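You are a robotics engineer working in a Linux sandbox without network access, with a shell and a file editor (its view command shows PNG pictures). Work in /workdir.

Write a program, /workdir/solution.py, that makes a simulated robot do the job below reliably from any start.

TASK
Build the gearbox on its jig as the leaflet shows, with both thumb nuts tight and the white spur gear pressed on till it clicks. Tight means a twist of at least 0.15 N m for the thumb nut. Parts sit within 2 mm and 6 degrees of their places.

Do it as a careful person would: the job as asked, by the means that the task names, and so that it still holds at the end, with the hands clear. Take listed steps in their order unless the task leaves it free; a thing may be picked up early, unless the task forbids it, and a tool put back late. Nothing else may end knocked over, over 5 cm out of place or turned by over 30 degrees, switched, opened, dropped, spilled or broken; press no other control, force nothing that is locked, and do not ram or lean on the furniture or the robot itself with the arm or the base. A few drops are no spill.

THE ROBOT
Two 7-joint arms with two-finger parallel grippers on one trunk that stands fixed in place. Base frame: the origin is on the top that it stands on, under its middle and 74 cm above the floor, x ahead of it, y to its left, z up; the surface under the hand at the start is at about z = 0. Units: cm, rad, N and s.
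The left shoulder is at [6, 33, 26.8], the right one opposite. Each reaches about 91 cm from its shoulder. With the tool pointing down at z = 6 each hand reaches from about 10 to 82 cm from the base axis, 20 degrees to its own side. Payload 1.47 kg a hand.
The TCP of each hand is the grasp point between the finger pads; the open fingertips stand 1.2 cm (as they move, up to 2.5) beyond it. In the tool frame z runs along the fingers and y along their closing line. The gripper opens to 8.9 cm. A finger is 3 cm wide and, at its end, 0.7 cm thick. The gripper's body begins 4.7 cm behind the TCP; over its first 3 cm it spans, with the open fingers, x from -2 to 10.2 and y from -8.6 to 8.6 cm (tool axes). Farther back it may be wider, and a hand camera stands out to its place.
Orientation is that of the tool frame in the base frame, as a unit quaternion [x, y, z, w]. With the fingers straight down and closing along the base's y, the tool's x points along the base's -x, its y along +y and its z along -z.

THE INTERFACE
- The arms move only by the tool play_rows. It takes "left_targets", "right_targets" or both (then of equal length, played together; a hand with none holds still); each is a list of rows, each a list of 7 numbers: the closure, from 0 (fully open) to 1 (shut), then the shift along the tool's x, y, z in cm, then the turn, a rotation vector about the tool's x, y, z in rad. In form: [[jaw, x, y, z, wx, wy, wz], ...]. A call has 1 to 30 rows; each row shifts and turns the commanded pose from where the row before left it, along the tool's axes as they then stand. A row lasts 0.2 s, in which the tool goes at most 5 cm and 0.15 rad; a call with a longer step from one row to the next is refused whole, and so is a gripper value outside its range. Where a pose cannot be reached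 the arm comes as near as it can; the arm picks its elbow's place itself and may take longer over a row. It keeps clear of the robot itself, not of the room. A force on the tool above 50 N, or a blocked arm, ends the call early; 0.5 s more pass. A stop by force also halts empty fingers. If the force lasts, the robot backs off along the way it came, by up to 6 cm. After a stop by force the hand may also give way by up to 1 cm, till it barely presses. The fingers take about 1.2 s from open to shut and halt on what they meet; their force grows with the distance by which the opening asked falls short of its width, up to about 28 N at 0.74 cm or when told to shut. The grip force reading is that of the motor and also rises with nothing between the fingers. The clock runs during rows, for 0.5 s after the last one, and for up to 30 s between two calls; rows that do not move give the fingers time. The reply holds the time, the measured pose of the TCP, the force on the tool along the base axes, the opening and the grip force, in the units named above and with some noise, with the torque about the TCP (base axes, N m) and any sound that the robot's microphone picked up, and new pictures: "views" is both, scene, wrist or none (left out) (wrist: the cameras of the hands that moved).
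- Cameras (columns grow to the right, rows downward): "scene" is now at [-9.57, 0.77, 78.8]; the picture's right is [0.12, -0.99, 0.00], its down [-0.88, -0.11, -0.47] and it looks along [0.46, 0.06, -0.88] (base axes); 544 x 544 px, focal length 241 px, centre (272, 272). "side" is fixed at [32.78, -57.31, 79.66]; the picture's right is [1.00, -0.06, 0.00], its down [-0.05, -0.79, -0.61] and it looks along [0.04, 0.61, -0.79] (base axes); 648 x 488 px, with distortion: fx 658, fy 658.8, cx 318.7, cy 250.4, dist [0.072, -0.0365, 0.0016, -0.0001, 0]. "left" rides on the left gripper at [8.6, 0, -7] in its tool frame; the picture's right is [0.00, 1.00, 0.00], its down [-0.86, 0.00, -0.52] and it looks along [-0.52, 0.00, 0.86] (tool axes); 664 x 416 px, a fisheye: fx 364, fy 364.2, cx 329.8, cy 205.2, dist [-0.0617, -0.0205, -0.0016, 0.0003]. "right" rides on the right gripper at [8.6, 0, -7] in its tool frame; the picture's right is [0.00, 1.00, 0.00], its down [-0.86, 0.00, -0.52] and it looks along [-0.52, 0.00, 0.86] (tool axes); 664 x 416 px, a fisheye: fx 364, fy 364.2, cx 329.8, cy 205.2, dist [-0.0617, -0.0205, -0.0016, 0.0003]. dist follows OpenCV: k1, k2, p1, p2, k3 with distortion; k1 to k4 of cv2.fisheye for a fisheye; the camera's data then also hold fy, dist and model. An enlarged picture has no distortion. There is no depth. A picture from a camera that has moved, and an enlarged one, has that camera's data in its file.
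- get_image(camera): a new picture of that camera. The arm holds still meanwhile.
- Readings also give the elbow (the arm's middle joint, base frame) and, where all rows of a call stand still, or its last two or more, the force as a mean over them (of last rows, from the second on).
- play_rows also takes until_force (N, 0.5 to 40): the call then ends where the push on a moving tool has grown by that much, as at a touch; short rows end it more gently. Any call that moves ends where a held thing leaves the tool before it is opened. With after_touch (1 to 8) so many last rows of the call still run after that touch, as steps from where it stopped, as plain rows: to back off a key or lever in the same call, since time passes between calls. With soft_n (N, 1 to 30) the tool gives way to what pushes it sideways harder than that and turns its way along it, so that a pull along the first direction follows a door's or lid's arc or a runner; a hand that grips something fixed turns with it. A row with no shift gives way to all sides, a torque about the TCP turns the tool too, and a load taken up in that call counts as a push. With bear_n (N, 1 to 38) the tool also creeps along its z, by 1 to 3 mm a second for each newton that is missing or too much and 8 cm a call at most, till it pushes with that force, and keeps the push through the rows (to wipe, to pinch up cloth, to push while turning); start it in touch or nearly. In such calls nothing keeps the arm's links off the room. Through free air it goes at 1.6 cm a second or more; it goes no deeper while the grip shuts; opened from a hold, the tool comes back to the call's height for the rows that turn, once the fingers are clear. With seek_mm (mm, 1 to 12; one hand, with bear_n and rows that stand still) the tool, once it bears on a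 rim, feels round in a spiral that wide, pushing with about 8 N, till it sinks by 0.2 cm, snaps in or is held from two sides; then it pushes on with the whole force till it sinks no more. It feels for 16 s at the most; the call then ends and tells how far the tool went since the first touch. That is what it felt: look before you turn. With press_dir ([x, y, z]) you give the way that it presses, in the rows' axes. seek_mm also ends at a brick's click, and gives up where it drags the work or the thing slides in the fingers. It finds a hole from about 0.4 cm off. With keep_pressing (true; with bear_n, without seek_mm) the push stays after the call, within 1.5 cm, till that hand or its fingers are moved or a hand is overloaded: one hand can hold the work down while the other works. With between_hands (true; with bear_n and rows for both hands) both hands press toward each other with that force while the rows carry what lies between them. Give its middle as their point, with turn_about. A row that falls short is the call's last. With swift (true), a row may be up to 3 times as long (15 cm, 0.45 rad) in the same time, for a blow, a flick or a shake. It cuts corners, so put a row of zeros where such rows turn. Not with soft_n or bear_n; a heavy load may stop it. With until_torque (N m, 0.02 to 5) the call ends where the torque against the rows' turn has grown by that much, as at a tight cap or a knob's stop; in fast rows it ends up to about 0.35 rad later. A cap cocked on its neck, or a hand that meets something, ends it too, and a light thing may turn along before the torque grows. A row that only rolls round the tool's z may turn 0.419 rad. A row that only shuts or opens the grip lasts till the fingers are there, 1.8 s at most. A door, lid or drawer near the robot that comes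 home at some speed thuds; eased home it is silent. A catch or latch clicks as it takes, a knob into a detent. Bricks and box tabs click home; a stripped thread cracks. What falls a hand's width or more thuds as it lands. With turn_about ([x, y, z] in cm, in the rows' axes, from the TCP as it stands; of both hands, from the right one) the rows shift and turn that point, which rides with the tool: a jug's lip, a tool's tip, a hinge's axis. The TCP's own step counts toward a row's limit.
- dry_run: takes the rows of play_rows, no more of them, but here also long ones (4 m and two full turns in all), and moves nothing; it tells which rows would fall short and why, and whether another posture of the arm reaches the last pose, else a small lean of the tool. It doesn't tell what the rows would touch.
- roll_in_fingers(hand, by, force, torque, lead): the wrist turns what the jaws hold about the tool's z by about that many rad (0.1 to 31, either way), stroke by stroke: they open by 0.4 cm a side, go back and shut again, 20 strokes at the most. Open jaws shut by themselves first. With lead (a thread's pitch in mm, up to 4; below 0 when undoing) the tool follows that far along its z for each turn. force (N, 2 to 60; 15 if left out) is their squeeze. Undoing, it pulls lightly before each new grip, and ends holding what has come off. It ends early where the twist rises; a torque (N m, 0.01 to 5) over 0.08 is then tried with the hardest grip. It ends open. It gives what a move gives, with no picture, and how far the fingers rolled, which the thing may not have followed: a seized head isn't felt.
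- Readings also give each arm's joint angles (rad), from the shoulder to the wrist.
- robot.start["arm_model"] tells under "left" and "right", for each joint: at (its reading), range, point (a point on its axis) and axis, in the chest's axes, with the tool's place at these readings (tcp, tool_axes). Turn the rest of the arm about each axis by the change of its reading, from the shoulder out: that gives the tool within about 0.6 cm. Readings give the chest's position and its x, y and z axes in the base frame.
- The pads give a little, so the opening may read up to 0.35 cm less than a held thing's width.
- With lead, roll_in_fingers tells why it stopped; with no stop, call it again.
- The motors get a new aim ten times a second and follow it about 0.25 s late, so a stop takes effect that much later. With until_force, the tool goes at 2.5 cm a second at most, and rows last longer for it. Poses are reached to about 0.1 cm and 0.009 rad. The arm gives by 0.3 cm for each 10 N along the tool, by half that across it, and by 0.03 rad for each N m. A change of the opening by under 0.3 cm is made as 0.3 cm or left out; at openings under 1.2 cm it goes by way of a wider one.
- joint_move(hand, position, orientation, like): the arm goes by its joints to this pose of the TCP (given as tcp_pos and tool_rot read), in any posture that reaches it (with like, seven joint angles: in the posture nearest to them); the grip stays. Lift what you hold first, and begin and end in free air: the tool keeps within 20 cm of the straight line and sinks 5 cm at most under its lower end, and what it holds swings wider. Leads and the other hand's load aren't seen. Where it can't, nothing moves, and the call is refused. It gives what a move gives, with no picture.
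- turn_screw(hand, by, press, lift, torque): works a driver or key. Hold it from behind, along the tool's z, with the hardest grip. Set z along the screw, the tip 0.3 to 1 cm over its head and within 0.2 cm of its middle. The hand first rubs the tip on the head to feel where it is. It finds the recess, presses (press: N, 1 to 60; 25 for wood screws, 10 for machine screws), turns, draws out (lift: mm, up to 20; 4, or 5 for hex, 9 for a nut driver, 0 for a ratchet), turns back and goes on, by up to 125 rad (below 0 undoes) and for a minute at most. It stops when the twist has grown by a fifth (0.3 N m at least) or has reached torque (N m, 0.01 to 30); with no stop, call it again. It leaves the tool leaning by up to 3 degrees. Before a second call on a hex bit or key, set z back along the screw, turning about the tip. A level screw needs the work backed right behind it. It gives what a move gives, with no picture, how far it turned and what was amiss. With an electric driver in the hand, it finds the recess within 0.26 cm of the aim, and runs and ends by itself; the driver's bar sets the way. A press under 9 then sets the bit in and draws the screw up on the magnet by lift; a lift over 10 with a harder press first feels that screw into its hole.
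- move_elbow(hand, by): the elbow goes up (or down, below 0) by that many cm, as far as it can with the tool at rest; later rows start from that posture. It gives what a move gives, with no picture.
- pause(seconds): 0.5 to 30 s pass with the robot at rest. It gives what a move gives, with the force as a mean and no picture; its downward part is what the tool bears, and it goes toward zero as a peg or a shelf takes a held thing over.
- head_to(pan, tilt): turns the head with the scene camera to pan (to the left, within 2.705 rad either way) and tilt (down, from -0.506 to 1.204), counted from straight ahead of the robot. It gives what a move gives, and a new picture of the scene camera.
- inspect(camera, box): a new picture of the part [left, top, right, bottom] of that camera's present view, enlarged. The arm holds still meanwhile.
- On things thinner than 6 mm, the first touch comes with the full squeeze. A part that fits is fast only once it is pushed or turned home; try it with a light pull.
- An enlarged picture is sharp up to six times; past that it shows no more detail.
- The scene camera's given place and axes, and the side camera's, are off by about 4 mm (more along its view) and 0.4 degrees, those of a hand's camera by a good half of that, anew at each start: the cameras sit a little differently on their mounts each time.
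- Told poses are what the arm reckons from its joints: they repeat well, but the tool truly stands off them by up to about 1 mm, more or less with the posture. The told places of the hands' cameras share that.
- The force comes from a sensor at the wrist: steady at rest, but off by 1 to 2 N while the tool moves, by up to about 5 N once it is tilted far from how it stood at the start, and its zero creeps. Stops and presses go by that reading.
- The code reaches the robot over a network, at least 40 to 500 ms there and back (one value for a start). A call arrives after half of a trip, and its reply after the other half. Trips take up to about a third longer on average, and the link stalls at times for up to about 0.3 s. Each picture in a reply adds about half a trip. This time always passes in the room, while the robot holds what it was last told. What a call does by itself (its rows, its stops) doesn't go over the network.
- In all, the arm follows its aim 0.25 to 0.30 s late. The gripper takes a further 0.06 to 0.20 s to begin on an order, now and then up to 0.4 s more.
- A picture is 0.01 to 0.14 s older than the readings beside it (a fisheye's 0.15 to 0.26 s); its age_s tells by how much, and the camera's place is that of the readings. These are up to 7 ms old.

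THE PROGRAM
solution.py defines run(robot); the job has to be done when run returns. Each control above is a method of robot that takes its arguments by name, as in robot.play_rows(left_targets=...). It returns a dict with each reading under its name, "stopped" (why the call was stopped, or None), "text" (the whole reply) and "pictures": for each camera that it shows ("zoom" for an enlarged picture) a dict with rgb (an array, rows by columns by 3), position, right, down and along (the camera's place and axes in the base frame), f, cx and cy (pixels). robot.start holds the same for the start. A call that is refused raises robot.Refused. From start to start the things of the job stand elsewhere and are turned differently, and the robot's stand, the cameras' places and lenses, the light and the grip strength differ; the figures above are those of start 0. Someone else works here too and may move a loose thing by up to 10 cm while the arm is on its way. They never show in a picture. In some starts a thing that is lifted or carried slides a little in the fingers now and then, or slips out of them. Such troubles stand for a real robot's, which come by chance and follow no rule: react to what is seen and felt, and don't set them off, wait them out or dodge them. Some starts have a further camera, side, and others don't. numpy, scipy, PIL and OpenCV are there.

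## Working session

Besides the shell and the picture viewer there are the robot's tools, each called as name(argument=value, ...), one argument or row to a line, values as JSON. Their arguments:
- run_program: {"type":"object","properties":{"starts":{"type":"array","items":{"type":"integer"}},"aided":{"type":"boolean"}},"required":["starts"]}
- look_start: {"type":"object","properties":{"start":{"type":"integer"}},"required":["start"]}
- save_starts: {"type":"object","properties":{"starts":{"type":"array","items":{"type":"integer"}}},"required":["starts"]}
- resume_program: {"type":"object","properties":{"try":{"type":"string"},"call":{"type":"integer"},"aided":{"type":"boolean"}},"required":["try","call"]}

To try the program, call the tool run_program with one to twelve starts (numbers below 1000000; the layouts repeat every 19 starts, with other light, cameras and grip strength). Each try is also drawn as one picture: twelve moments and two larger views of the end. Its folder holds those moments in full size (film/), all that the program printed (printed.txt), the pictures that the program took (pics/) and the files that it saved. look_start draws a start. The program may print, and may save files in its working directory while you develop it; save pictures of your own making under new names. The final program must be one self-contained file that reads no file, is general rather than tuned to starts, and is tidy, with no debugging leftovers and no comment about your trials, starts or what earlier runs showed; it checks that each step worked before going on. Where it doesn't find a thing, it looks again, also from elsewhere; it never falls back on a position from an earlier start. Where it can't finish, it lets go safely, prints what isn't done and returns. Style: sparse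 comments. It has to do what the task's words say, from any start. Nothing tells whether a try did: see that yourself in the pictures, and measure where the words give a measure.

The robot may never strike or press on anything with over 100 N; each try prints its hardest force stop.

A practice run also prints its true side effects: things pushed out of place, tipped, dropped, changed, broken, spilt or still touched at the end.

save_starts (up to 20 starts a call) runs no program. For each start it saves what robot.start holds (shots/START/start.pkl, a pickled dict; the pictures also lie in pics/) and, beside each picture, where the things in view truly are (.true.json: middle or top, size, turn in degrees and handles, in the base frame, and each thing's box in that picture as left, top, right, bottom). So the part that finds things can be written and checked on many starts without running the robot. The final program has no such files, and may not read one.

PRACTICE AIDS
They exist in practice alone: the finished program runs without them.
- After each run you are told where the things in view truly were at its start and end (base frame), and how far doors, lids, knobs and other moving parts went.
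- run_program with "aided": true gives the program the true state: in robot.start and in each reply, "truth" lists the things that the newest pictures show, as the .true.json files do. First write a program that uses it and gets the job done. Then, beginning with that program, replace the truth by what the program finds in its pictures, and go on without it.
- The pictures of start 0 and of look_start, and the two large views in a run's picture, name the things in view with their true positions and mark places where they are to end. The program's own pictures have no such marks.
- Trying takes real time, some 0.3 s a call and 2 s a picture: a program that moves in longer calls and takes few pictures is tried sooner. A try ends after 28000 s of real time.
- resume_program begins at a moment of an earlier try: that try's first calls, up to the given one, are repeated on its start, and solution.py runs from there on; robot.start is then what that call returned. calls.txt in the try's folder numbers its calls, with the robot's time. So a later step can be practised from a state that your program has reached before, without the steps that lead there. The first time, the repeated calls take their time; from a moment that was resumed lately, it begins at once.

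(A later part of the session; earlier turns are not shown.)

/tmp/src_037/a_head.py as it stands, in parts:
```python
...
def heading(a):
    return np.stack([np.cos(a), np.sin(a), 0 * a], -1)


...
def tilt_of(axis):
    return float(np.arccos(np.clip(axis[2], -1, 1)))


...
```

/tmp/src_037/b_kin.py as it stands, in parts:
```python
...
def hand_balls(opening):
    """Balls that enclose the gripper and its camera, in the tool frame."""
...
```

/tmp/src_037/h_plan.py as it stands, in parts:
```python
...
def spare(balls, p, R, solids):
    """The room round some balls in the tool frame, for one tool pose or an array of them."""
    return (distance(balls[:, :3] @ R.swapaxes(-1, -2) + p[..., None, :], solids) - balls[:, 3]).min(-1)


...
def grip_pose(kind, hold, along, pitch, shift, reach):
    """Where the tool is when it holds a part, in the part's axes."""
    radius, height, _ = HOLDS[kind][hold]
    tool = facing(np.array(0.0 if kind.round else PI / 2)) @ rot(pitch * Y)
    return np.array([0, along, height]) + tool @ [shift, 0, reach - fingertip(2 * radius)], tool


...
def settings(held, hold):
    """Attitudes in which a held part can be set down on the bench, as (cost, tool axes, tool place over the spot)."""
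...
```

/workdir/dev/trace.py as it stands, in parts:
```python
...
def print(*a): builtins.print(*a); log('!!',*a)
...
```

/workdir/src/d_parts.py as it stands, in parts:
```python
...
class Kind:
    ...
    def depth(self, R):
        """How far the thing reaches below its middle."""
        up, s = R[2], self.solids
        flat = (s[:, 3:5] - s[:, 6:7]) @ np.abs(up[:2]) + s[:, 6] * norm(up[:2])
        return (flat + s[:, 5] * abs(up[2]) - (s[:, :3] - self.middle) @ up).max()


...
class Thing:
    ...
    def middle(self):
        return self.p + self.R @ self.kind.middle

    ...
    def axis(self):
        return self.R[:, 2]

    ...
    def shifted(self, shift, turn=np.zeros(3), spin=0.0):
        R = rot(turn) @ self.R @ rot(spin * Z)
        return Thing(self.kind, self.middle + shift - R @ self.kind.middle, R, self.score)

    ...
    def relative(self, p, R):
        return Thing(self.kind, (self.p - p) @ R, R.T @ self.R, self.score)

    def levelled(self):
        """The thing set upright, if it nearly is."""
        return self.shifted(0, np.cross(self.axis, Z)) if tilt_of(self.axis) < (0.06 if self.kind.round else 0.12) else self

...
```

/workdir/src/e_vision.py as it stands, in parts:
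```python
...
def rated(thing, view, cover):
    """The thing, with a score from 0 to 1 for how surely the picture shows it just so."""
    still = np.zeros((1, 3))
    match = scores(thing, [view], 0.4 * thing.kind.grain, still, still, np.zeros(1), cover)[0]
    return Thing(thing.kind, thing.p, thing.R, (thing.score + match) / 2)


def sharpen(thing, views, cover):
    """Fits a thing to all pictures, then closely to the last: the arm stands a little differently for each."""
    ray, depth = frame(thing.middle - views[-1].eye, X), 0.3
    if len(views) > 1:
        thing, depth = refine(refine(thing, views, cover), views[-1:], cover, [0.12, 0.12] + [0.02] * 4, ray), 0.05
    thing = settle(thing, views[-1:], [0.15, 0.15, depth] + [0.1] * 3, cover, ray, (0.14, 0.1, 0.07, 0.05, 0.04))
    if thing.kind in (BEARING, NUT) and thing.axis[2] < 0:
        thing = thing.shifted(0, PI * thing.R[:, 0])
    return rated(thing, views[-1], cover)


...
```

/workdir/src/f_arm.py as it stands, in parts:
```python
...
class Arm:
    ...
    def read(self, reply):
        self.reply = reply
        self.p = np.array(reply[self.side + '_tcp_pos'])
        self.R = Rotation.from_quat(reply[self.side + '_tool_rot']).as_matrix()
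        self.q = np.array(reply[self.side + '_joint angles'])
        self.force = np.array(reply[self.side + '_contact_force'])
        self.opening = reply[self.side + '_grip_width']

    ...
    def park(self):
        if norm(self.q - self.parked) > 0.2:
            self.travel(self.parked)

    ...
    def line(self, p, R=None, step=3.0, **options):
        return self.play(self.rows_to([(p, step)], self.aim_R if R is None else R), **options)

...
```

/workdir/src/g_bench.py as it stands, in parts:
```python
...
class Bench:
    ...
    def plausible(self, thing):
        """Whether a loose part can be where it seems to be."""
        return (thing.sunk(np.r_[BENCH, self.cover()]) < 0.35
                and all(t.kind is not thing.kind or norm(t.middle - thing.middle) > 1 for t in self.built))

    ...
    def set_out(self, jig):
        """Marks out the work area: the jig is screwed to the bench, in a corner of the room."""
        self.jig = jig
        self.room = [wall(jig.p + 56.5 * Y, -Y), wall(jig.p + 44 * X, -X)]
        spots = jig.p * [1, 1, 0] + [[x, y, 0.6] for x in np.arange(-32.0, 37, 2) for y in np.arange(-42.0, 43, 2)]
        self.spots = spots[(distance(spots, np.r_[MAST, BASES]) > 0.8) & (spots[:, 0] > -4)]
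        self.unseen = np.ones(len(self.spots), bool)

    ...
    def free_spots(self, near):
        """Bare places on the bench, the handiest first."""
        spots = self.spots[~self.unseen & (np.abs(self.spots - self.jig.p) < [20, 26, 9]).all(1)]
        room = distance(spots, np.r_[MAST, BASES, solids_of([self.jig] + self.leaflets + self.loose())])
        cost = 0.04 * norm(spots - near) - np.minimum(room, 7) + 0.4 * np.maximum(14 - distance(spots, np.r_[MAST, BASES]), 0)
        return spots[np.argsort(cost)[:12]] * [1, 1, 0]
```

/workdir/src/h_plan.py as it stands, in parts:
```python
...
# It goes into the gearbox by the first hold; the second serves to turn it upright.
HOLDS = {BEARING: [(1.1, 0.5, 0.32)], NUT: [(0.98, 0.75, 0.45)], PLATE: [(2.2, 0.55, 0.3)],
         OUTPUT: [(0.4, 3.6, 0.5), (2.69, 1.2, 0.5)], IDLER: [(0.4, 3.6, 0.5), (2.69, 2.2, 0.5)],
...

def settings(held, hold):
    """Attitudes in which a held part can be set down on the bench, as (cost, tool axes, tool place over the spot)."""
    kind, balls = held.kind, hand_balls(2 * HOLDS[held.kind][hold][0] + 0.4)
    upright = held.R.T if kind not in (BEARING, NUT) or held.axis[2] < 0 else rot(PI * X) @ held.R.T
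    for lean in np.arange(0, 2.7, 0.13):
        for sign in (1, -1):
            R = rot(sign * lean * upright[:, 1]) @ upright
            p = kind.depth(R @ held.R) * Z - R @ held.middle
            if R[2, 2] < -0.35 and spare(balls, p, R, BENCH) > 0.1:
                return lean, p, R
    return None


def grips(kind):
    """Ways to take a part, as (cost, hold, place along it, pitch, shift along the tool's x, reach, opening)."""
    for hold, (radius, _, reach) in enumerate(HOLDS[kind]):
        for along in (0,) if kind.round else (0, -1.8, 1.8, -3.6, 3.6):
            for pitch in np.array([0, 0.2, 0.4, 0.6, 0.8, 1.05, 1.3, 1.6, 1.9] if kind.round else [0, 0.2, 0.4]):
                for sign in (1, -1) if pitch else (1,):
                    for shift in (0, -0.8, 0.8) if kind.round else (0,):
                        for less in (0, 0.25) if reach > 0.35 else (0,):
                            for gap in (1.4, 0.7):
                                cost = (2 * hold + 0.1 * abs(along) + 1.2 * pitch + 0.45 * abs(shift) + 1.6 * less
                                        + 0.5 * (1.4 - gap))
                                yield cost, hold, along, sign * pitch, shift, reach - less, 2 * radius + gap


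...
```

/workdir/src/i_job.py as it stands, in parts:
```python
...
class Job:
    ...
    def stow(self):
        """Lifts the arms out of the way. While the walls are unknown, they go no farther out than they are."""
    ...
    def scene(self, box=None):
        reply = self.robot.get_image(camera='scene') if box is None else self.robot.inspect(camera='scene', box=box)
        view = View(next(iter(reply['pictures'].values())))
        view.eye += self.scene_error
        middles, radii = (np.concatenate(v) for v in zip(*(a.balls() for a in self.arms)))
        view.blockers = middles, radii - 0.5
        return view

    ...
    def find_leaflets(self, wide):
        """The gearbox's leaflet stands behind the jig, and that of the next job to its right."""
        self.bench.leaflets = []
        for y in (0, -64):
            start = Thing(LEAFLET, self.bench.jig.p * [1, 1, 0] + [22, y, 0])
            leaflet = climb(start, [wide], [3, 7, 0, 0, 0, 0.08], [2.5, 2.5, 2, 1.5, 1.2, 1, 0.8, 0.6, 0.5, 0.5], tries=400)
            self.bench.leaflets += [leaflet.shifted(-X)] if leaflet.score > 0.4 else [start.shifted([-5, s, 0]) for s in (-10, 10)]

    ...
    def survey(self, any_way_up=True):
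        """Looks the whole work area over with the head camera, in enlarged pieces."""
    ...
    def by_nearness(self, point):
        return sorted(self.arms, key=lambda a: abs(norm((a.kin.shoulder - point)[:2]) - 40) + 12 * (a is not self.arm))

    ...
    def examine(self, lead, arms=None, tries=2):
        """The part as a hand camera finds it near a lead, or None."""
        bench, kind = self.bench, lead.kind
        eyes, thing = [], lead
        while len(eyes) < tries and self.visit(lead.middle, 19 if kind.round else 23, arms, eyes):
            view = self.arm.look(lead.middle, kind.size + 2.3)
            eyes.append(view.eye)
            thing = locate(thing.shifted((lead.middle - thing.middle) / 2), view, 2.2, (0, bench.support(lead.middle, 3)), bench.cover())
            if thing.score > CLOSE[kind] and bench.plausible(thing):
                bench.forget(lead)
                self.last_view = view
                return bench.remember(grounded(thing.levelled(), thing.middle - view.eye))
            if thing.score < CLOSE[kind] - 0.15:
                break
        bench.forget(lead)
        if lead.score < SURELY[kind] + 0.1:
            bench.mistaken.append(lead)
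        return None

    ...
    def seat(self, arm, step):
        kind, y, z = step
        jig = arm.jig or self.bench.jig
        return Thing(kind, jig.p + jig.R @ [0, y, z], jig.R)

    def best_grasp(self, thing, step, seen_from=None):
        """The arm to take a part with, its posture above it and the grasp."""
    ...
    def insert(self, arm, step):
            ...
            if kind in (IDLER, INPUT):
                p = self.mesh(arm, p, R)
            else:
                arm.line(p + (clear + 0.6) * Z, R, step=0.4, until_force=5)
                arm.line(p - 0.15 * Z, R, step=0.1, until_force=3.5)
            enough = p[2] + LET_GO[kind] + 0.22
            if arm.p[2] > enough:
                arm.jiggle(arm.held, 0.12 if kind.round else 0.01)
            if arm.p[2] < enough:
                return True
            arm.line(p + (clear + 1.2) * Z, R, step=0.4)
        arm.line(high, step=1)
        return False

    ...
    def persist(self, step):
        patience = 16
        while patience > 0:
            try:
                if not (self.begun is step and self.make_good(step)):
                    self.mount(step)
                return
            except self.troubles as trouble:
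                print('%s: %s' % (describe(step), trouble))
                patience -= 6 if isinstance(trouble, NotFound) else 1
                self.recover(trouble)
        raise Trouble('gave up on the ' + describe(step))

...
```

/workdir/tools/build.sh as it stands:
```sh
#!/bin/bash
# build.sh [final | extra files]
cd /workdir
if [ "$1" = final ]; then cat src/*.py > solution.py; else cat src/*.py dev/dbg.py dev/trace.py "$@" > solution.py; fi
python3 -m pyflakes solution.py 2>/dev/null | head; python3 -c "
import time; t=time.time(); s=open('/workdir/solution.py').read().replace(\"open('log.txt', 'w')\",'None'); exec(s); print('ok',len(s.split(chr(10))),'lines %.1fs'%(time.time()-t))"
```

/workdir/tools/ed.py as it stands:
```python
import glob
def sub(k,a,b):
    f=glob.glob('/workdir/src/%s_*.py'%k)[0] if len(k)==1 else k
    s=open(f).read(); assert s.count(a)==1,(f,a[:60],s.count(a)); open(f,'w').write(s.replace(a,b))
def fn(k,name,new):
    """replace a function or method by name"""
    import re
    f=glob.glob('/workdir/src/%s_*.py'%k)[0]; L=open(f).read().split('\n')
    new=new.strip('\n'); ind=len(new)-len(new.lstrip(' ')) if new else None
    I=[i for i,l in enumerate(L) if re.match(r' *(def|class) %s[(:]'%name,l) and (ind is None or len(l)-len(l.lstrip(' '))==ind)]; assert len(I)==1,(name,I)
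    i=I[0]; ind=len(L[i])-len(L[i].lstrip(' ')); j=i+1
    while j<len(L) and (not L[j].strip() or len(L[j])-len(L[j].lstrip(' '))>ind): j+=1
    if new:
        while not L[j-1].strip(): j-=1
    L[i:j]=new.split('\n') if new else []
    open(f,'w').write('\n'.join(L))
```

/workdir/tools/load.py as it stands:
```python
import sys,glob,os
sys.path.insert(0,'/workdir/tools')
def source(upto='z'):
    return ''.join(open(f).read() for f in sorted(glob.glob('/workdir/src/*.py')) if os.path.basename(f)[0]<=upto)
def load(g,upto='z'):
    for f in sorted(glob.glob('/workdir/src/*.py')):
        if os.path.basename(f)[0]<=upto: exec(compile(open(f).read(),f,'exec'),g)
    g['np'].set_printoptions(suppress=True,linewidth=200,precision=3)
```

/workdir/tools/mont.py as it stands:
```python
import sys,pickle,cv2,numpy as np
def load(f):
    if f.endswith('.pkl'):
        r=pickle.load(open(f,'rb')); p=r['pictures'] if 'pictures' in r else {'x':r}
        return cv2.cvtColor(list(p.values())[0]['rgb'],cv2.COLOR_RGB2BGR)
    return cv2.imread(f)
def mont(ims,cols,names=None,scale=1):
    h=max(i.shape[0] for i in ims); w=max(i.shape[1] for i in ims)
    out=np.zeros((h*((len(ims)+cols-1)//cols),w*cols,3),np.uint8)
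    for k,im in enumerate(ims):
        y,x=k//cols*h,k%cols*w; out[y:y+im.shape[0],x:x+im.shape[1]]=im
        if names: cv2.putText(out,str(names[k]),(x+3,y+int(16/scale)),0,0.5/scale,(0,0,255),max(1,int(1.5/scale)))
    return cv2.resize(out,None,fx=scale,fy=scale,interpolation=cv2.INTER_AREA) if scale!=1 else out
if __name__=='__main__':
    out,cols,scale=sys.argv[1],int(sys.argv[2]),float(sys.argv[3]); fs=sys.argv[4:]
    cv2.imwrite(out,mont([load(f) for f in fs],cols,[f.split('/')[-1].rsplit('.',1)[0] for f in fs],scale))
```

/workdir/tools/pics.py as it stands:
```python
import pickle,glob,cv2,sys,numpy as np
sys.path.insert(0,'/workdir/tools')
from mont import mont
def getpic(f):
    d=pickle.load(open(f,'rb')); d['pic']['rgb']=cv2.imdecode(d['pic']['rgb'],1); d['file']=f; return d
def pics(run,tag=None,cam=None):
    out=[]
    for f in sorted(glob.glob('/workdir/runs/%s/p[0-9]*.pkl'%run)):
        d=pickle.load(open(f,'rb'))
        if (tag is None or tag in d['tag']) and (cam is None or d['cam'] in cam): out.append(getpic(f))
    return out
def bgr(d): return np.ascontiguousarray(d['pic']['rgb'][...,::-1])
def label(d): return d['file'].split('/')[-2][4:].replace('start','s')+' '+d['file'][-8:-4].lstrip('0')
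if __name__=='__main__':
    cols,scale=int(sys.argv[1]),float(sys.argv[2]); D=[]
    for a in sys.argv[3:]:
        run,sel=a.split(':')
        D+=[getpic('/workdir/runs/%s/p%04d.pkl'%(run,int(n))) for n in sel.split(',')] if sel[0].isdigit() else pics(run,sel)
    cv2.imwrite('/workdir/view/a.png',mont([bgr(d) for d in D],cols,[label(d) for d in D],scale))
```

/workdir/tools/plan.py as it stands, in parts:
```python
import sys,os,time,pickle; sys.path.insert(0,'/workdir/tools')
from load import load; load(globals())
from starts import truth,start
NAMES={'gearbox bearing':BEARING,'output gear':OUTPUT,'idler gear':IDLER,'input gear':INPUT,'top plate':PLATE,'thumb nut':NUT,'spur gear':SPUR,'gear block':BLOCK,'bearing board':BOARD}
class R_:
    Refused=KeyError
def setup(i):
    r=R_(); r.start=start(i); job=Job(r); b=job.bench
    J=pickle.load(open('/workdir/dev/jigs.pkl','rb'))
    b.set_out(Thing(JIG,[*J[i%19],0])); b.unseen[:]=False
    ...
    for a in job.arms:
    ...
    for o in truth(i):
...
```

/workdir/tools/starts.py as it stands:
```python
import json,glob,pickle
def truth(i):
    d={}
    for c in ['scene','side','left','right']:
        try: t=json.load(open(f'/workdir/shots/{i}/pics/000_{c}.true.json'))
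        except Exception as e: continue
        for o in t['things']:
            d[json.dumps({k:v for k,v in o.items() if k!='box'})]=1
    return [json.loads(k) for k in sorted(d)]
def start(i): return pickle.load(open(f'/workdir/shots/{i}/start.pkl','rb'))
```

```bash
cd /workdir; python3 - <<'E'
exec(open('tools/ed.py').read())
sub('d',"""    def levelled(self):""","""    def pointing(self, way):
        \"\"\"A thing whose ends look alike, taken so that its axis runs some way.\"\"\"
        return self if self.axis @ way > 0 else self.shifted(0, PI * self.R[:, 0])

    def levelled(self):""")
sub('e',"""    if thing.kind in (BEARING, NUT) and thing.axis[2] < 0:
        thing = thing.shifted(0, PI * thing.R[:, 0])
    return rated(thing, views[-1], cover)""","""    return rated(thing.pointing(Z) if thing.kind is BEARING else thing, views[-1], cover)""")
sub('h',"upright = held.R.T if kind not in (BEARING, NUT) or held.axis[2] < 0 else rot(PI * X) @ held.R.T","upright = (held.pointing(-Z) if kind is BEARING else held).R.T")
sub('i',"""            if thing.score > CLOSE[kind] and bench.plausible(thing):
""","""            if kind is NUT:  # It counts as upright, unless it was left otherwise.
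                thing = thing.pointing(0.3 * Z + (lead.score == EXAMINED) * lead.axis)
            if thing.score > CLOSE[kind] and bench.plausible(thing):
""")
sub('i',"""            if arm.p[2] < enough:
                return True
            arm.line(p + (clear + 1.2) * Z, R, step=0.4)
""","""            upset = kind is NUT and arm.p[2] < p[2] + 0.25  # Upside down, a nut slides past the thread.
            if arm.p[2] < enough and not upset:
                return True
            arm.line(p + (clear + 1.2) * Z, R, step=0.4)
            if upset:
                arm.held, arm.taken = arm.held.pointing(Z), arm.taken.pointing(Z)
                break
""")
sub('i',"patience = 16","patience = 24")
sub('i',"patience -= 6 if","patience -= 8 if")
E
python3 - <<'E'
exec(open('tools/plan.py').read())
job=setup(101%19); b=job.bench
arm=job.arms[1]; step=STEPS[11]
held=Thing(NUT,np.zeros(3)).relative(*grip_pose(NUT,0,0,0,0,0.45)).pointing(Z)
s=settings(held,0); print('first',np.degrees(s[0]),s[1],np.degrees(tilt_of(-s[2][:,2])))
spot=b.free_spots(b.jig.p)[0]; print(spot)
for tilt in (180,90):
  for az in (0,1.5,3,4.5):
    R=rot(np.radians(tilt)*heading(az)); t=Thing(NUT,spot+NUT.depth(R)*Z-R@NUT.middle,R,2.0)
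    t0=time.time()
    a,q,g=job.best_grasp(t,step)
    h=t.relative(g.p,g.R); s=settings(h,0)
    print(tilt,az,a.side,'tool tilt %.0f'%np.degrees(tilt_of(-g.R[:,2])),'held',h.middle.round(2),'lean %.0f'%np.degrees(s[0]),'tool then %.0f'%np.degrees(tilt_of(-s[2][:,2])),'%.1fs'%(time.time()-t0))
E
```

```text
Traceback (most recent call last):
  File "<stdin>", line 5, in <module>
TypeError: 'NoneType' object is not subscriptable
```

```bash
cd /workdir; cat > /tmp/n1.py <<'E'
exec(open('tools/plan.py').read())
job=setup(101%19); b=job.bench
arm=job.arms[1]; step=STEPS[11]
held=Thing(NUT,np.zeros(3)).relative(*grip_pose(NUT,0,0,0,0,0.45)).pointing(Z)
s=settings(held,0); print('first',s and (np.degrees(s[0]),s[1],np.degrees(tilt_of(-s[2][:,2]))))
spot=b.free_spots(b.jig.p)[0]; print(spot)
for tilt in (180,90):
  for az in (0,1.5,3,4.5):
    R=rot(np.radians(tilt)*heading(az)); t=Thing(NUT,spot+NUT.depth(R)*Z-R@NUT.middle,R,2.0)
    t0=time.time()
    a,q,g=job.best_grasp(t,step)
    if a is None: print(tilt,az,None); continue
    h=t.relative(g.p,g.R); s=settings(h,0)
    print(tilt,az,a.side,'tool tilt %.0f'%np.degrees(tilt_of(-g.R[:,2])),'held',h.middle.round(2),'lean %.0f'%np.degrees(s[0]),'tool then %.0f'%np.degrees(tilt_of(-s[2][:,2])),'%.1fs'%(time.time()-t0))
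E
python3 /tmp/n1.py; grep -n "def hand_balls" -B8 -A22 src/*.py | cut -d- -f3- | head -60
```

```text
first None
[29.5 24.   0. ]
180 0 None
180 1.5 None
180 3 None
180 4.5 None
90 0 left tool tilt 16 held [0.14 0.   2.11] lean 45 tool then 30 3.2s
90 1.5 left tool tilt 44 held [ 0.69 -0.    2.17] lean 30 tool then 16 1.8s
90 3 left tool tilt 45 held [ 0.69 -0.    2.42] lean 30 tool then 16 2.4s
90 4.5 right tool tilt 16 held [-0.94 -0.    2.36] lean 15 tool then 60 3.2s
    (2, np.r_[chain([0, -7, 0], [0, -7, 11], 3, 5.8), chain([0, -3.5, 13], [0, 0, 15], 2, 5.8)]),
    (3, np.r_[chain([0, 0, 20], [2.6, -0.25, 24.6], 2, 5.8), [[5.25, -0.5, 29.3, 6.6]]]),
    (4, np.r_[chain([5.25, 6.5, 29.3], [-2.5, 6.5, 41], 3, 5.4), chain([-2.5, 2.5, 43], [-2.5, 0, 46], 2, 5.2)]),
    (5, np.r_[chain([-2.5, 0, 50], [-2.5, 4, 57], 3, 4.8), chain([-2.5, 5, 63.6], [-2.5, -0.5, 63.6], 2, 5.0)]),
    (6, chain([-10.1, 0, 62], [-10.1, 0, 71], 3, 4.8)),
]


src/b_kin.py:17:def hand_balls(opening):
    """Balls that enclose the gripper and its camera, in the tool frame."""
    face, tip = opening / 2, fingertip(opening)
    balls = [chain([0, -2.2, -11], [0, 2.2, -11], 2, 4.0), chain([0, -3, -7.2], [0, 3, -7.2], 3, 2.9),
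             chain([4.5, 0, -12], [9.2, 0, -8], 3, 2.3), chain([-4.3, 0, -11.5], [-4.3, 0, -8.6], 2, 2.3)]
    for s in (-1, 1):
        for back, out, r, n in [(0.16, 0.35, 0.16, 2), (0.4, 0.35, 0.42, 4), (1.2, 0.4, 0.5, 4), (2.1, 0.45, 0.58, 3),
                                (3.1, 0.6, 0.7, 3), (4.4, 1.2, 1.2, 2), (6.1, 2.4, 1.5, 2)]:
            edge = max(1.55 - r, 0.4)
            balls.append(chain([-edge, s * (face + out), tip - back], [edge, s * (face + out), tip - back], n, r))
        balls.append([[0, s * (face + 6.2) / 2, -6.4, 2.0]])
    return np.vstack(balls)


def fingertip(opening):
    """How far the fingertips stand beyond the TCP."""
    return float(np.sqrt(5.5 ** 2 - (opening / 2 - 0.9) ** 2) - 2.98)


class Kinematics:
    def __init__(self, model, chest):
        self.limits = np.array(model['range'])
        self.point, self.axis = np.array(model['point']) + chest, unit(np.array(model['axis']))
```

```bash
cd /workdir; python3 - <<'E'
exec(open('tools/ed.py').read())
sub('h',"NUT: [(0.98, 0.75, 0.45)], PLATE","NUT: [(0.98, 0.75, 0.45), (0.98, 0.45, 0.45)], PLATE")
sub('h',"1.05, 1.3, 1.6, 1.9] if","1.05, 1.3, 1.6, 1.9, 2.2, 2.5, 2.8] if")
fn('h','settings','''
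def settings(held, hold):
    """The most upright attitude in which a held part can be set down on the bench, as (lean, tool place over the spot, tool axes)."""
    kind, balls = held.kind, hand_balls(2 * HOLDS[held.kind][hold][0] + 0.4)
    upright = (held.pointing(-Z) if kind is BEARING else held).R.T
    for lean in np.arange(0, 2.7, 0.13):
        for sign in (1, -1):
            R = rot(sign * lean * upright[:, 1]) @ upright
            p = kind.depth(R @ held.R) * Z - R @ held.middle
            short = 0.1 - spare(balls, p, R, BENCH)
            # To be turned over, a nut is let go from just above the bench.
            if R[2, 2] < -0.35 and short < (0.6 if kind is NUT and lean > 1.5 else 0):
                return lean, p + (short + 0.4) * (short > 0) * Z, R
    return None
''')
E
cat >> /tmp/n1.py <<'E'
for kind,step in ((SPUR,STEPS[12]),):
  for tilt in (180,161,150):
   for az in (0,3):
    R=rot(np.radians(tilt)*heading(az)); t=Thing(kind,spot+kind.depth(R)*Z-R@kind.middle,R,2.0)
    t0=time.time()
    a,q,g=job.best_grasp(t,step)
    if a is None: print(tilt,az,None); continue
    h=t.relative(g.p,g.R); s=settings(h,g.hold)
    print(tilt,az,a.side,'tool tilt %.0f'%np.degrees(tilt_of(-g.R[:,2])),'held',h.middle.round(2),'lean %.0f'%np.degrees(s[0]),'tool then %.0f'%np.degrees(tilt_of(-s[2][:,2])),'%.1fs'%(time.time()-t0))
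E
python3 /tmp/n1.py
```

```text
first (np.float64(119.17522138721124), array([ 1.938, -0.   ,  3.021]), np.float64(60.824778612788776))
[29.5 24.   0. ]
180 0 left tool tilt 20 held [ 0.75 -0.    2.18] lean 127 tool then 34 8.3s
180 1.5 left tool tilt 20 held [ 0.75 -0.    2.18] lean 127 tool then 34 9.8s
180 3 left tool tilt 20 held [0.75 0.   2.18] lean 127 tool then 34 9.3s
180 4.5 left tool tilt 20 held [0.75 0.   2.18] lean 127 tool then 34 9.8s
90 0 left tool tilt 16 held [0.14 0.   2.11] lean 45 tool then 30 8.0s
90 1.5 left tool tilt 44 held [ 0.69 -0.    2.17] lean 30 tool then 16 5.6s
90 3 left tool tilt 45 held [ 0.69 -0.    2.42] lean 30 tool then 16 7.7s
90 4.5 right tool tilt 16 held [-0.94 -0.    2.36] lean 15 tool then 60 14.0s
180 0 left tool tilt 37 held [0.3  0.   2.47] lean 82 tool then 61 13.4s
180 3 left tool tilt 37 held [ 0.3  -0.    2.47] lean 82 tool then 61 12.6s
161 0 left tool tilt 38 held [ 1.2  -0.    2.37] lean 67 tool then 59 15.6s
161 3 left tool tilt 35 held [0.4  0.   2.37] lean 60 tool then 66 12.9s
150 0 left tool tilt 26 held [ 0.4  -0.    2.37] lean 60 tool then 66 9.4s
150 3 left tool tilt 42 held [ 0.47 -0.    2.23] lean 45 tool then 64 13.2s
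```

```bash
cd /workdir; python3 - <<'E'
exec(open('tools/ed.py').read())
sub('h',"short < (0.6 if kind is NUT and lean > 1.5 else 0)","short < (1.2 if kind is NUT and lean > 1.5 else 0)")
E
python3 /tmp/n1.py 2>&1 | head -10; cat dev/dbg.py | head -70
```

```text
first (np.float64(119.17522138721124), array([ 1.938, -0.   ,  3.021]), np.float64(60.824778612788776))
[29.5 24.   0. ]
180 0 left tool tilt 20 held [ 0.75 -0.    2.18] lean 104 tool then 56 11.9s
180 1.5 left tool tilt 20 held [ 0.75 -0.    2.18] lean 104 tool then 56 11.6s
180 3 left tool tilt 20 held [0.75 0.   2.18] lean 104 tool then 56 13.0s
180 4.5 left tool tilt 20 held [0.75 0.   2.18] lean 104 tool then 56 9.0s
90 0 left tool tilt 16 held [0.14 0.   2.11] lean 45 tool then 30 14.5s
90 1.5 left tool tilt 44 held [ 0.69 -0.    2.17] lean 30 tool then 16 4.9s
90 3 left tool tilt 45 held [ 0.69 -0.    2.42] lean 30 tool then 16 7.5s
90 4.5 right tool tilt 16 held [-0.94 -0.    2.36] lean 15 tool then 60 15.1s

# ---- development only
import builtins, pickle, time, traceback
np.set_printoptions(suppress=True, linewidth=200, precision=2)
_log = open('log.txt', 'w')
def log(*a): builtins.print(*a, file=_log, flush=True)
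def extra(r):
    return [l[:150] for l in r['text'].split('\n') if not l.startswith(('time','left_','right_','chest','head pan')) and 'joints allow' not in l]
class Spy:
    def __init__(s, robot): s.robot=robot; s.start=robot.start; s.Refused=robot.Refused; s.n=0; s.last=robot.start; s.truth=robot.start.get('truth',[]); s.tag=''
    def __getattr__(s, name):
        def call(**k):
            t=time.time()
            try: r=getattr(s.robot,name)(**k)
            except s.Refused as e:
                log('   REFUSED',name,str(e)[:200],np.round(k.get('like',0),2)); raise
            s.n+=1
            if 'truth' in r and r['truth']: s.truth=r['truth']
            if 'time' in r and 'right_tcp_pos' in r: s.last=r
            if name in('inspect','get_image'):
                pic=dict(list(r['pictures'].values())[0]); pic['rgb']=cv2.imencode('.png',pic['rgb'])[1]
                pickle.dump(dict(pic=pic,cam=k['camera'],last={a:b for a,b in s.last.items() if a not in('pictures','arm_model')},truth=r.get('truth'),tag=s.tag),open('p%04d.pkl'%s.n,'wb'))
                log('   [%d] pic'%s.n,k['camera'],s.tag)
            elif name=='joint_move':
                q=np.array(r[k['hand']+'_joint angles']); log('   [%d] t%.0f jm'%(s.n,r['time']),k['hand'][0],np.array(k['position']),q,*(['OFF',np.array(k['like'])] if np.abs(q-k['like']).max()>0.05 else []),*extra(r))
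            elif name!='dry_run':
                h='left' if 'left_targets' in k or k.get('hand')=='left' else 'right'
                log('   [%d] t%.0f'%(s.n,r['time']),name[:5],h[0],np.array(r[h+'_tcp_pos']),'f',np.array(r[h+'_contact_force']),'w',r[h+'_grip_width'],{a:b for a,b in k.items() if 'targets' not in a and a not in('hand','press_dir','turn_about')} or '',*[e.replace('the force on the tool changed by as much as was asked; the commanded pose now lies on the row','force')[:110] for e in extra(r)])
            return r
        return call
```

```bash
cd /workdir; grep -n "use:\|find_jig" runs/039_start101/log.txt | cut -c1-250; sed -n 349,353p runs/039_start101/calls.txt | cut -c1-150; cat > /tmp/x.py <<'E'
LIMIT=3600
def _run(robot):
    job=Job(robot); job.stow()
    job.bench.set_out(Thing(JIG,[29.5,6,0])); job.find_leaflets(job.scene())
    job.bench.built=[job.seat(job.arms[0],s) for s in STEPS[:11]]
    for arm in job.arms: arm.stowed=True
    for arm in job.by_nearness(job.bench.jig.p):
        with suppress(Trouble): job.use(arm)
    job.scene_error+=[0.46,0.87,0]
    job.survey(any_way_up=False)
    for step in STEPS[11:]: job.persist(step)
    for arm in job.arms: arm.park()
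E
tools/build.sh /tmp/x.py
```

```text
6: find_jig: jig[28.97  5.28  3.75] t0 s1.05['leafl[50.67  4.25 11.  ] t0 s0.90', 'leafl[ 52.36 -59.1   11.  ] t0 s0.74'] (21.1s)
16: use: left [29.42  6.04  0.  ] [ 0.19 -0.17  0.25] mount [ 0.15 -0.02  0.    0.78 -0.11 -0.02][0.64 0.37 0.69 0.59] (30.8s)
28: use: right [29.51  6.05 -0.  ] [ 0.01 -0.06 -0.28] mount [-0.28  0.07  0.21  0.49  0.04  0.  ][0.64 0.53 0.7  0.65] (28.6s)
349 913.5 s play_rows
350 914.9 s play_rows
351 915.7 s play_rows
352 930.7 s joint_move
353 932.4 s joint_move
ok 2193 lines 1.6s
!! ok 2193 lines 1.6s
```

resume_program(
  try="039_start101",
  call=351,
  aided=true,
)

```text
start 101: the program ran to its end; ended at 916 s after 0 calls; force stops 0; side effects: none; picture: runs/040_start101/film.png
truly, at the start (base frame, cm): gearbox bearing middle [13.0, 19.4, 1.7], turned -95.0 degrees; gearbox bearing middle [17.7, 19.0, 1.7], turned -95.0 degrees; gearbox bearing middle [22.5, 18.6, 1.7], turned -95.0 degrees; gearbox bearing middle [12.6, 14.6, 1.7], turned -95.0 degrees; gearbox bearing middle [17.4, 14.2, 1.7], turned -95.0 degrees; gearbox bearing middle [22.1, 13.8, 1.7], turned -95.0 degrees; output gear middle [45.9, -3.7, 2.1], turned 70.0 degrees; idler gear middle [45.9, 15.9, 2.1], turned 80.0 degrees; input gear middle [37.8, -3.8, 2.6], turned 66.0 degrees; top plate middle [36.6, 8.2, 0.5], turned -97.0 degrees; thumb nut middle [23.4, -6.4, 0.6], turned 76.0 degrees; thumb nut middle [15.0, -14.3, 0.6], turned -136.0 degrees; spur gear middle [29.0, -22.8, 2.0], turned 12.0 degrees; gear block middle [29.9, -19.1, 0.6], turned -96.0 degrees; sand board middle [29.0, -31.1, 1.7], turned 0.0 degrees; gearbox leaflet middle [61.1, 4.9, 13.3], turned -90.0 degrees
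truly, at the end (base frame, cm): gearbox bearing middle [29.5, 9.6, 6.2], turned -97.0 degrees; gearbox bearing middle [29.5, 2.4, 6.2], turned -123.0 degrees; gearbox bearing middle [29.5, 6.0, 2.8], turned -128.0 degrees; gearbox bearing middle [29.5, 6.0, 6.2], turned -123.0 degrees; gearbox bearing middle [29.5, 9.6, 2.8], turned -141.0 degrees; gearbox bearing middle [29.5, 2.4, 2.8], turned -91.0 degrees; output gear middle [29.5, 2.4, 4.6], turned 87.0 degrees; idler gear middle [29.5, 6.0, 4.6], turned 74.0 degrees; input gear middle [29.5, 9.6, 5.1], turned 86.0 degrees; top plate middle [29.5, 6.1, 5.9], turned -90.0 degrees; thumb nut middle [17.5, -11.1, 0.6], turned -25.0 degrees; thumb nut middle [29.5, -1.6, 6.9], turned -119.0 degrees; spur gear middle [29.0, -22.8, 2.0], turned 12.0 degrees; gear block middle [29.9, -19.1, 0.6], turned -96.0 degrees; sand board middle [29.0, -31.1, 1.7], turned 0.0 degrees; board rest middle [29.0, -34.0, 0.7], turned 0.0 degrees
~^^^^^
  File "solution.py", line 2183, in _run
    job=Job(robot); job.stow()
  File "solution.py", line 1507, in __init__
    self.arms = [Arm(robot, side, self.bench) for side in ('left', 'right')]
                 ~~~^^^^^^^^^^^^^^^^^^^^^^^^^
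  File "solution.py", line 892, in __init__
    self.lens = robot.start['pictures'][side]
                ~~~~~~~~~~~~~~~~~~~~~~~^^^^^^
KeyError: 'left'
```

```bash
cd /workdir; grep -n "start\[" src/*.py | cut -c1-160; python3 - <<'E'
s=open('/tmp/x.py').read()
s=s.replace("    job=Job(robot); job.stow()","    robot.start['pictures']={c:robot.get_image(camera=c)['pictures'][c] for c in ('left','right')}\n    job=Job(robot); job.stow()")
open('/tmp/x.py','w').write(s)
E
tools/build.sh /tmp/x.py
```

```text
src/f_arm.py:33:        self.kin = Kinematics(robot.start['arm_model'][side], np.array(robot.start['chest position']))
src/f_arm.py:34:        self.lens = robot.start['pictures'][side]
src/f_arm.py:88:        near, arrives = self.kin.follow(start[None], p, R)
ok 2194 lines 1.9s
!! ok 2194 lines 1.9s
```

resume_program(
  try="039_start101",
  call=351,
  aided=true,
)

```text
start 101: the program ran to its end; ended at 2254 s after 570 calls; force stops 0; side effects: none; picture: runs/041_start101/film.png
truly, at the start (base frame, cm): gearbox bearing middle [13.0, 19.4, 1.7], turned -95.0 degrees; gearbox bearing middle [17.7, 19.0, 1.7], turned -95.0 degrees; gearbox bearing middle [22.5, 18.6, 1.7], turned -95.0 degrees; gearbox bearing middle [12.6, 14.6, 1.7], turned -95.0 degrees; gearbox bearing middle [17.4, 14.2, 1.7], turned -95.0 degrees; gearbox bearing middle [22.1, 13.8, 1.7], turned -95.0 degrees; output gear middle [45.9, -3.7, 2.1], turned 70.0 degrees; idler gear middle [45.9, 15.9, 2.1], turned 80.0 degrees; input gear middle [37.8, -3.8, 2.6], turned 66.0 degrees; top plate middle [36.6, 8.2, 0.5], turned -97.0 degrees; thumb nut middle [23.4, -6.4, 0.6], turned 76.0 degrees; thumb nut middle [15.0, -14.3, 0.6], turned -136.0 degrees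; spur gear middle [29.0, -22.8, 2.0], turned 12.0 degrees; gear block middle [29.9, -19.1, 0.6], turned -96.0 degrees; sand board middle [29.0, -31.1, 1.7], turned 0.0 degrees; gearbox leaflet middle [61.1, 4.9, 13.3], turned -90.0 degrees
truly, at the end (base frame, cm): gearbox bearing middle [29.4, 9.6, 6.2], turned -97.0 degrees; gearbox bearing middle [29.5, 2.4, 6.2], turned -122.0 degrees; gearbox bearing middle [29.5, 6.0, 6.2], turned -123.0 degrees; output gear middle [29.5, 2.4, 4.6], turned 87.0 degrees; input gear middle [29.5, 9.6, 5.1], turned 86.0 degrees; top plate middle [29.5, 6.1, 5.9], turned -90.0 degrees; thumb nut middle [33.4, 23.5, 1.0], turned 31.0 degrees; thumb nut middle [29.5, -1.6, 6.9], turned -119.0 degrees; spur gear middle [15.5, -14.0, 0.8], turned -3.0 degrees; gearbox leaflet middle [61.1, 4.9, 13.3], turned -90.0 degrees
left thumb nut: the thumb nut had to be set down
left thumb nut: the thumb nut is not where it was
left thumb nut: no loose thumb nut was found
left thumb nut: no loose thumb nut was found
left thumb nut: no loose thumb nut was found
Traceback (most recent call last):
  File "solution.py", line 2172, in run
    try: _run(SPY)
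         ~~~~^^^^^
  File "solution.py", line 2192, in _run
    for step in STEPS[11:]: job.persist(step)
                            ~~~~~~~~~~~^^^^^^
  File "solution.py", line 2061, in persist
    raise Trouble('gave up on the ' + describe(step))
<run_path>.Trouble: gave up on the left thumb nut
```

```bash
cd /workdir; W=330 tools/lg 041_start101 | cut -c1-330 | grep -v "jm r\|jm l" | head -110
```

```text
 pic18 use: left [29.45 6.02 0.] [0.18 0.06 0.14] mount [0.11 -0.18 0.01 -0.02 0.05 0.08][0.58 0.59 0.58 0.49]
 [21] t947 r [17.66 -32.94 66.15] f [0. -1.3 -0.3] w 8.89 
 pic30 use: right [29.51 6.07 -0.] [0.01 -0.03 -0.05] mount [-0.18 0.03 0.14 0.2 -0.4 -0.02][0.5 0.59 0.53 0.48]
> survey
 pic35 pic36 pic37 pic38 pic39 pic40 pic41 pic42 pic43 pic44 absorb: gear [30,-19,0.6:1.47 42,-33,0.6:1.16] beari[17,16,0.6:1.47 31,-17,0.6:1.11] top p[] idler[] outpu[] spur [29,-23,2.2:1.09 22,-29,1.7:0.66] beari[] thumb[18,-11,0.6:1.35] input[] unseen 212
 survey: err [0.46 0.87 0.]
> MOUNT left thumb nut
> take thumb[17.85 -11.15 0.6] t0 s1.35
 plan_grasp: right 1.78 hold 0 open 3.4 direct 1 pitch 0.00 tilt 0.00
 plan_grasp: left 1.41 hold 0 open 3.4 direct 1 pitch 0.00 tilt 0.00
 pic47 locate: thumb[17.36 -11.07 0.42] t1 s0.84 TRUE d[-0.14 0.03 -0.18] t180
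 plan_grasp: left 0.62 hold 0 open 3.4 direct 1 pitch 0.00 tilt 0.00
 [48] t1008 l [19.02 -11.81 9.77] f [0.2 0.4 0.1] w 3.34 
 pic50 sharpen: thumb[17.47 -11.09 0.53] t0 s0.73 TRUE d[-0.03 0.01 -0.07] t180
> close [17.49 -11.08 2.79]
 [51] t1017 l [17.48 -11.08 2.76] f [0.1 0.6 0.] w 3.34 {uf4.5}
 [52] t1018 l [17.48 -11.07 2.77] f [0.1 0.5 0.6] w 1.98 
 [53] t1021 l [17.49 -11.02 5.75] f [0. 0.5 -0.2] w 1.98 {uf12}
 [54] t1022 l [17.46 -11.06 9.79] f [0.1 0.5 -0.4] w 1.98 
> insert thumb nut
 pic55 check_hold: in tool [-0.01 -0.01 2.8] axis [-0.01 0. -1.] s0.85 TRUE d[-0.05 0.04 -0.01] t180
 [58] t1028 l [29.42 13.61 11.5] f [0. 0.6 0.2] w 1.98 {uf5}
 pic59 check_hold: in tool [0.01 -0.02 2.94] axis [-0.02 0. -1.] s0.86 TRUE d[-0.09 0. -0.04] t179
 assembly: d [0.04 0.06 -0.] yaw 0.0010
 line_up: goal [29.52 13.7 9.25]
 [60] t1030 l [29.56 13.73 11.06] f [0. 0.5 0.] w 1.98 {uf5}
 [61] t1034 l [29.53 13.61 9.21] f [-0.1 0.5 0.5] w 1.98 {uf3.5} STOP20
 [62] t1036 pause r [17.75 -32.94 66.09] f [0.1 -1.3 -0.5] w 8.89 {seconds: 0.6}
 [63] t1038 l [29.49 13.72 11.67] f [-0.3 0.4 -0.3] w 1.98 
 [64] t1038 l [29.44 13.62 12.21] f [0.1 0.3 -0.1] w 1.98 
 insert: False
> put_down
 pic65 check_hold: in tool [-0.01 -0.01 1.73] axis [0.02 0. 1.] s0.85 TRUE d[-0.09 -0.01 -0.12] t180
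 [68] t1049 l [34.58 22.21 3.09] f [-0.1 0.4 -0.3] w 1.98 {uf3}
 [69] t1051 l [34.58 22.2 3.09] f [0. 0.4 0.] w 2.96 
 [70] t1052 l [35.75 20.17 3.98] f [0. 0.6 -0.1] w 2.96 
 [71] t1054 l [35.72 20.15 9.98] f [0. 0.4 -0.2] w 2.96 
!! left thumb nut: the thumb nut had to be set down
> recover
 [72] t1054 l [35.71 20.16 9.96] f [0. 0.4 -0.4] w 2.96 
> MOUNT left thumb nut
> take thumb[33.49 24.06 2.18] t112 s2.00
 plan_grasp: left 4.08 hold 0 open 3.4 direct 1 pitch 0.80 tilt 1.17
 plan_grasp: right 7.70 hold 0 open 3.4 direct 0 pitch 1.60 tilt 0.35
 pic77 locate: thumb[33.32 23.39 0.38] t18 s0.51 TRUE d[-0.08 -0.11 -0.62] t90
> glance [33.49 24.06 2.18]
 pic79 absorb: gear [30,-19,0.6:1.47 42,-33,0.6:1.16] beari[17,16,0.6:1.47 31,-17,0.6:1.11] top p[] idler[] outpu[] spur [29,-23,2.2:1.09 22,-29,1.7:0.66] beari[] thumb[33,23,1.0:0.86] input[] unseen 201
!! left thumb nut: the thumb nut is not where it was
> recover
 [80] t1082 l [36.8 29.74 19.96] f [0.2 0.5 0.] w 2.96 
> MOUNT left thumb nut
> survey
 pic83 pic84 pic85 pic86 pic87 pic88 pic89 pic90 pic91 pic92 absorb: gear [30,-19,0.6:1.47 42,-33,0.6:1.16] beari[17,16,0.6:1.47 41,-34,0.6:1.11] top p[] idler[] outpu[] spur [29,-23,2.2:1.09 36,-32,2.5:0.63] beari[] thumb[33,23,1.0:0.90] input[] unseen 213
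 survey: err [0.46 0.87 0.]
 pic95 locate: thumb[31.8 23.45 -1.41] t19 s0.50 TRUE d[-1.6 -0.05 -2.41] t90
> glance [29.5 6. 0.6]
 pic97 absorb: gear [30,-19,0.6:1.47 42,-33,0.6:1.16] beari[18,16,0.6:1.22 41,-34,0.6:1.11] top p[] idler[] outpu[] spur [29,-23,2.2:1.09 36,-32,2.5:0.63] beari[] thumb[] input[] unseen 197
> glance [31.5 -2. 0.6]
 pic99 absorb: gear [30,-19,0.6:1.47 42,-33,0.6:1.16] beari[18,16,0.6:1.22 41,-34,0.6:1.11] top p[] idler[] outpu[] spur [29,-23,2.2:1.09 26,-12,2.8:0.67] beari[] thumb[] input[] unseen 190
> glance [13.5 38. 0.6]
 pic104 absorb: gear [30,-19,0.6:1.47 42,-33,0.6:1.16] beari[18,16,0.6:1.22 41,-34,0.6:1.11] top p[] idler[] outpu[] spur [29,-23,2.2:1.09 26,-12,2.8:0.67] beari[] thumb[] input[] unseen 111
> glance [7.5 -2. 0.6]
 pic107 absorb: gear [30,-19,0.6:1.47 42,-33,0.6:1.16] beari[18,16,0.6:1.22 41,-34,0.6:1.11] top p[] idler[] outpu[] spur [29,-23,2.2:1.09 13,14,2.1:0.68] beari[] thumb[] input[] unseen 96
> take spur [29.41 -22.61 2.16] t4 s1.09
 plan_grasp: left 1.39 hold 0 open 3.1 direct 0 pitch 0.00 tilt 0.07
 plan_grasp: right 1.63 hold 0 open 3.1 direct 0 pitch 0.00 tilt 0.07
 pic109 locate: spur [28.98 -22.84 2.01] t1 s0.62 TRUE d[-0.02 -0.04 0.01] t0
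 plan_grasp: left 0.61 hold 0 open 3.1 direct 0 pitch 0.00 tilt 0.00
 [110] t1161 l [29.72 -21.3 11.37] f [0. 0.8 0.1] w 2.96 
 pic112 sharpen: spur [29. -22.79 1.96] t1 s0.60 TRUE d[0. 0.01 -0.04] t0
> close [29. -22.79 4.43]
 [113] t1169 l [29.05 -22.75 4.37] f [0.3 0.5 0.] w 2.96 {uf4.5}
 [114] t1170 l [29.05 -22.75 4.37] f [0.2 0.7 0.2] w 1.67 
 [115] t1173 l [28.98 -22.71 7.4] f [0. 0.5 -0.5] w 1.67 {uf12}
 [116] t1174 l [29.02 -22.75 10.22] f [0.2 0.8 -0.4] w 1.67 
> put_down
 pic117 check_hold: in tool [-0.02 -0.03 3.21] axis [-0.02 0.01 -1.] s0.49 TRUE d[-0.02 0.06 0.] t0
 [120] t1185 l [15.56 -14.03 3.25] f [-0.1 0.9 0.6] w 1.67 {uf3} STOP28
 [121] t1186 pause r [17.74 -32.95 66.09] f [-0.1 -1.1 -0.6] w 8.89 {seconds: 0.6}
 [122] t1187 l [15.57 -14.03 3.24] f [0. 0.7 0.2] w 2.74 
 [123] t1188 l [15.58 -14. 5.73] f [0.2 0.6 -0.4] w 2.74 
 [124] t1190 l [15.58 -14.01 9.56] f [0. 0.6 -0.1] w 2.74 
> survey
 pic129 pic130 pic131 pic132 pic133 pic134 pic135 pic136 pic137 pic138 absorb: gear [30,-19,0.6:1.47 42,-33,0.6:1.16] beari[18,16,0.6:1.47 41,-34,0.6:1.11] top p[] idler[] outpu[] spur [16,-14,0.8:2.00 22,-29,1.7:0.64] beari[] thumb[] input[] unseen 213
 survey: err [0.46 0.87 0.]
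> glance [29.5 6. 0.6]
 pic141 absorb: gear [30,-19,0.6:1.47 42,-33,0.6:1.16] beari[18,16,0.6:1.21 41,-34,0.6:1.11] top p[] idler[] outpu[] spur [16,-14,0.8:2.00 22,-29,1.7:0.64] beari[] thumb[] input[] unseen 1063
> glance [25.5 2. 0.6]
 pic143 absorb: gear [30,-19,0.6:1.47 18,19,0.6:1.29] beari[17,17,0.6:1.31 41,-34,0.6:1.11] top p[] idler[] outpu[] spur [16,-14,0.8:2.00 22,-29,1.7:0.64] beari[] thumb[] input[] unseen 937
> glance [29.5 30. 0.6]
 pic145 absorb: gear [30,-19,0.6:1.47 18,19,0.6:1.29] beari[17,17,0.6:1.31 41,-34,0.6:1.11] top p[] idler[] outpu[] spur [16,-14,0.8:2.00 23,21,2.8:0.66] beari[] thumb[] input[] unseen 746
> glance [29.5 -10. 0.6]
 pic147 absorb: gear [30,-19,0.6:1.47 18,19,0.6:1.29] beari[17,17,0.6:1.31 30,-16,0.6:1.14] top p[] idler[] outpu[] spur [16,-14,0.8:2.00 23,21,2.8:0.66] beari[] thumb[] input[] unseen 633
> glance [5.5 16. 0.6]
 pic154 absorb: gear [30,-19,0.6:1.47 18,19,0.6:1.29] beari[17,17,0.6:1.40 30,-16,0.6:1.14] top p[] idler[] outpu[] spur [16,-14,0.8:2.00 23,21,2.8:0.66] beari[] thumb[] input[] unseen 545
> glance [3.5 -14. 0.6]
 pic161 absorb: gear [30,-19,0.6:1.47 18,19,0.6:1.29] beari[17,17,0.6:1.40 30,-16,0.6:1.14] top p[] idler[] outpu[] spur [16,-14,0.8:2.00 -8,-26,2.3:0.67] beari[] thumb[] input[] unseen 469
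> glance [47.5 0. 0.6]
 pic163 absorb: gear [30,-19,0.6:1.47 18,19,0.6:1.29] beari[17,17,0.6:1.40 30,-16,0.6:1.14] top p[] idler[] outpu[] spur [16,-14,0.8:2.00 -8,-26,2.3:0.67] beari[] thumb[] input[] unseen 419
> glance [29.5 -28. 0.6]
 pic165 absorb: gear [30,-19,0.6:1.47 18,19,0.6:1.29] beari[17,17,0.6:1.40 32,-19,0.6:1.09] top p[] idler[] outpu[] spur [16,-14,0.8:2.00 -8,-26,2.3:0.67] beari[] thumb[] input[] unseen 320
> glance [53.5 36. 0.6]
 pic169 absorb: gear [30,-19,0.6:1.47 18,19,0.6:1.29] beari[17,17,0.6:1.40 32,-19,0.6:1.09] top p[] idler[] outpu[] spur [16,-14,0.8:2.00 -8,-26,2.3:0.67] beari[] thumb[] input[] unseen 202
> glance [55.5 -26. 0.6]
 pic176 absorb: gear [30,-19,0.6:1.47 18,19,0.6:1.29] beari[17,17,0.6:1.40 32,-19,0.6:1.09] top p[] idler[] outpu[] spur [16,-14,0.8:2.00 -8,-26,2.3:0.67] beari[] thumb[] input[] unseen 116
> glance [5.5 44. 0.6]
 pic180 absorb: gear [30,-19,0.6:1.47 18,19,0.6:1.29] beari[17,17,0.6:1.40 32,-19,0.6:1.09] top p[] idler[] outpu[] spur [16,-14,0.8:2.00 -8,-26,2.3:0.67] beari[] thumb[] input[] unseen 70
> glance [47.5 24. 0.6]
 pic191 absorb: gear [30,-19,0.6:1.47 18,19,0.6:1.29] beari[17,17,0.6:1.40 32,-19,0.6:1.09] top p[] idler[] outpu[] spur [16,-14,0.8:2.00 35,14,2.9:0.74] beari[] thumb[] input[] unseen 57
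> glance [29.5 -4. 0.6]
```

```bash
cd /workdir; grep -n "locate: thumb" runs/041_start101/log.txt | cut -c1-120; python3 tools/pics.py 3 0.8 041_start101:77,79,95 039_start101:333,336,304
```

```text
57: locate: thumb[ 17.36 -11.07   0.42] t1 s0.84 TRUE d[-0.14  0.03 -0.18] t180 (2.3s)
105: locate: thumb[33.32 23.39  0.38] t18 s0.51 TRUE d[-0.08 -0.11 -0.62] t90 (2.2s)
132: locate: thumb[31.8  23.45 -1.41] t19 s0.50 TRUE d[-1.6  -0.05 -2.41] t90 (2.0s)
369: locate: thumb[31.94 23.46 -1.39] t20 s0.49 TRUE d[-1.46 -0.04 -2.39] t90 (2.8s)
598: locate: thumb[31.95 23.48 -1.35] t19 s0.50 TRUE d[-1.45 -0.02 -2.35] t90 (2.1s)
```

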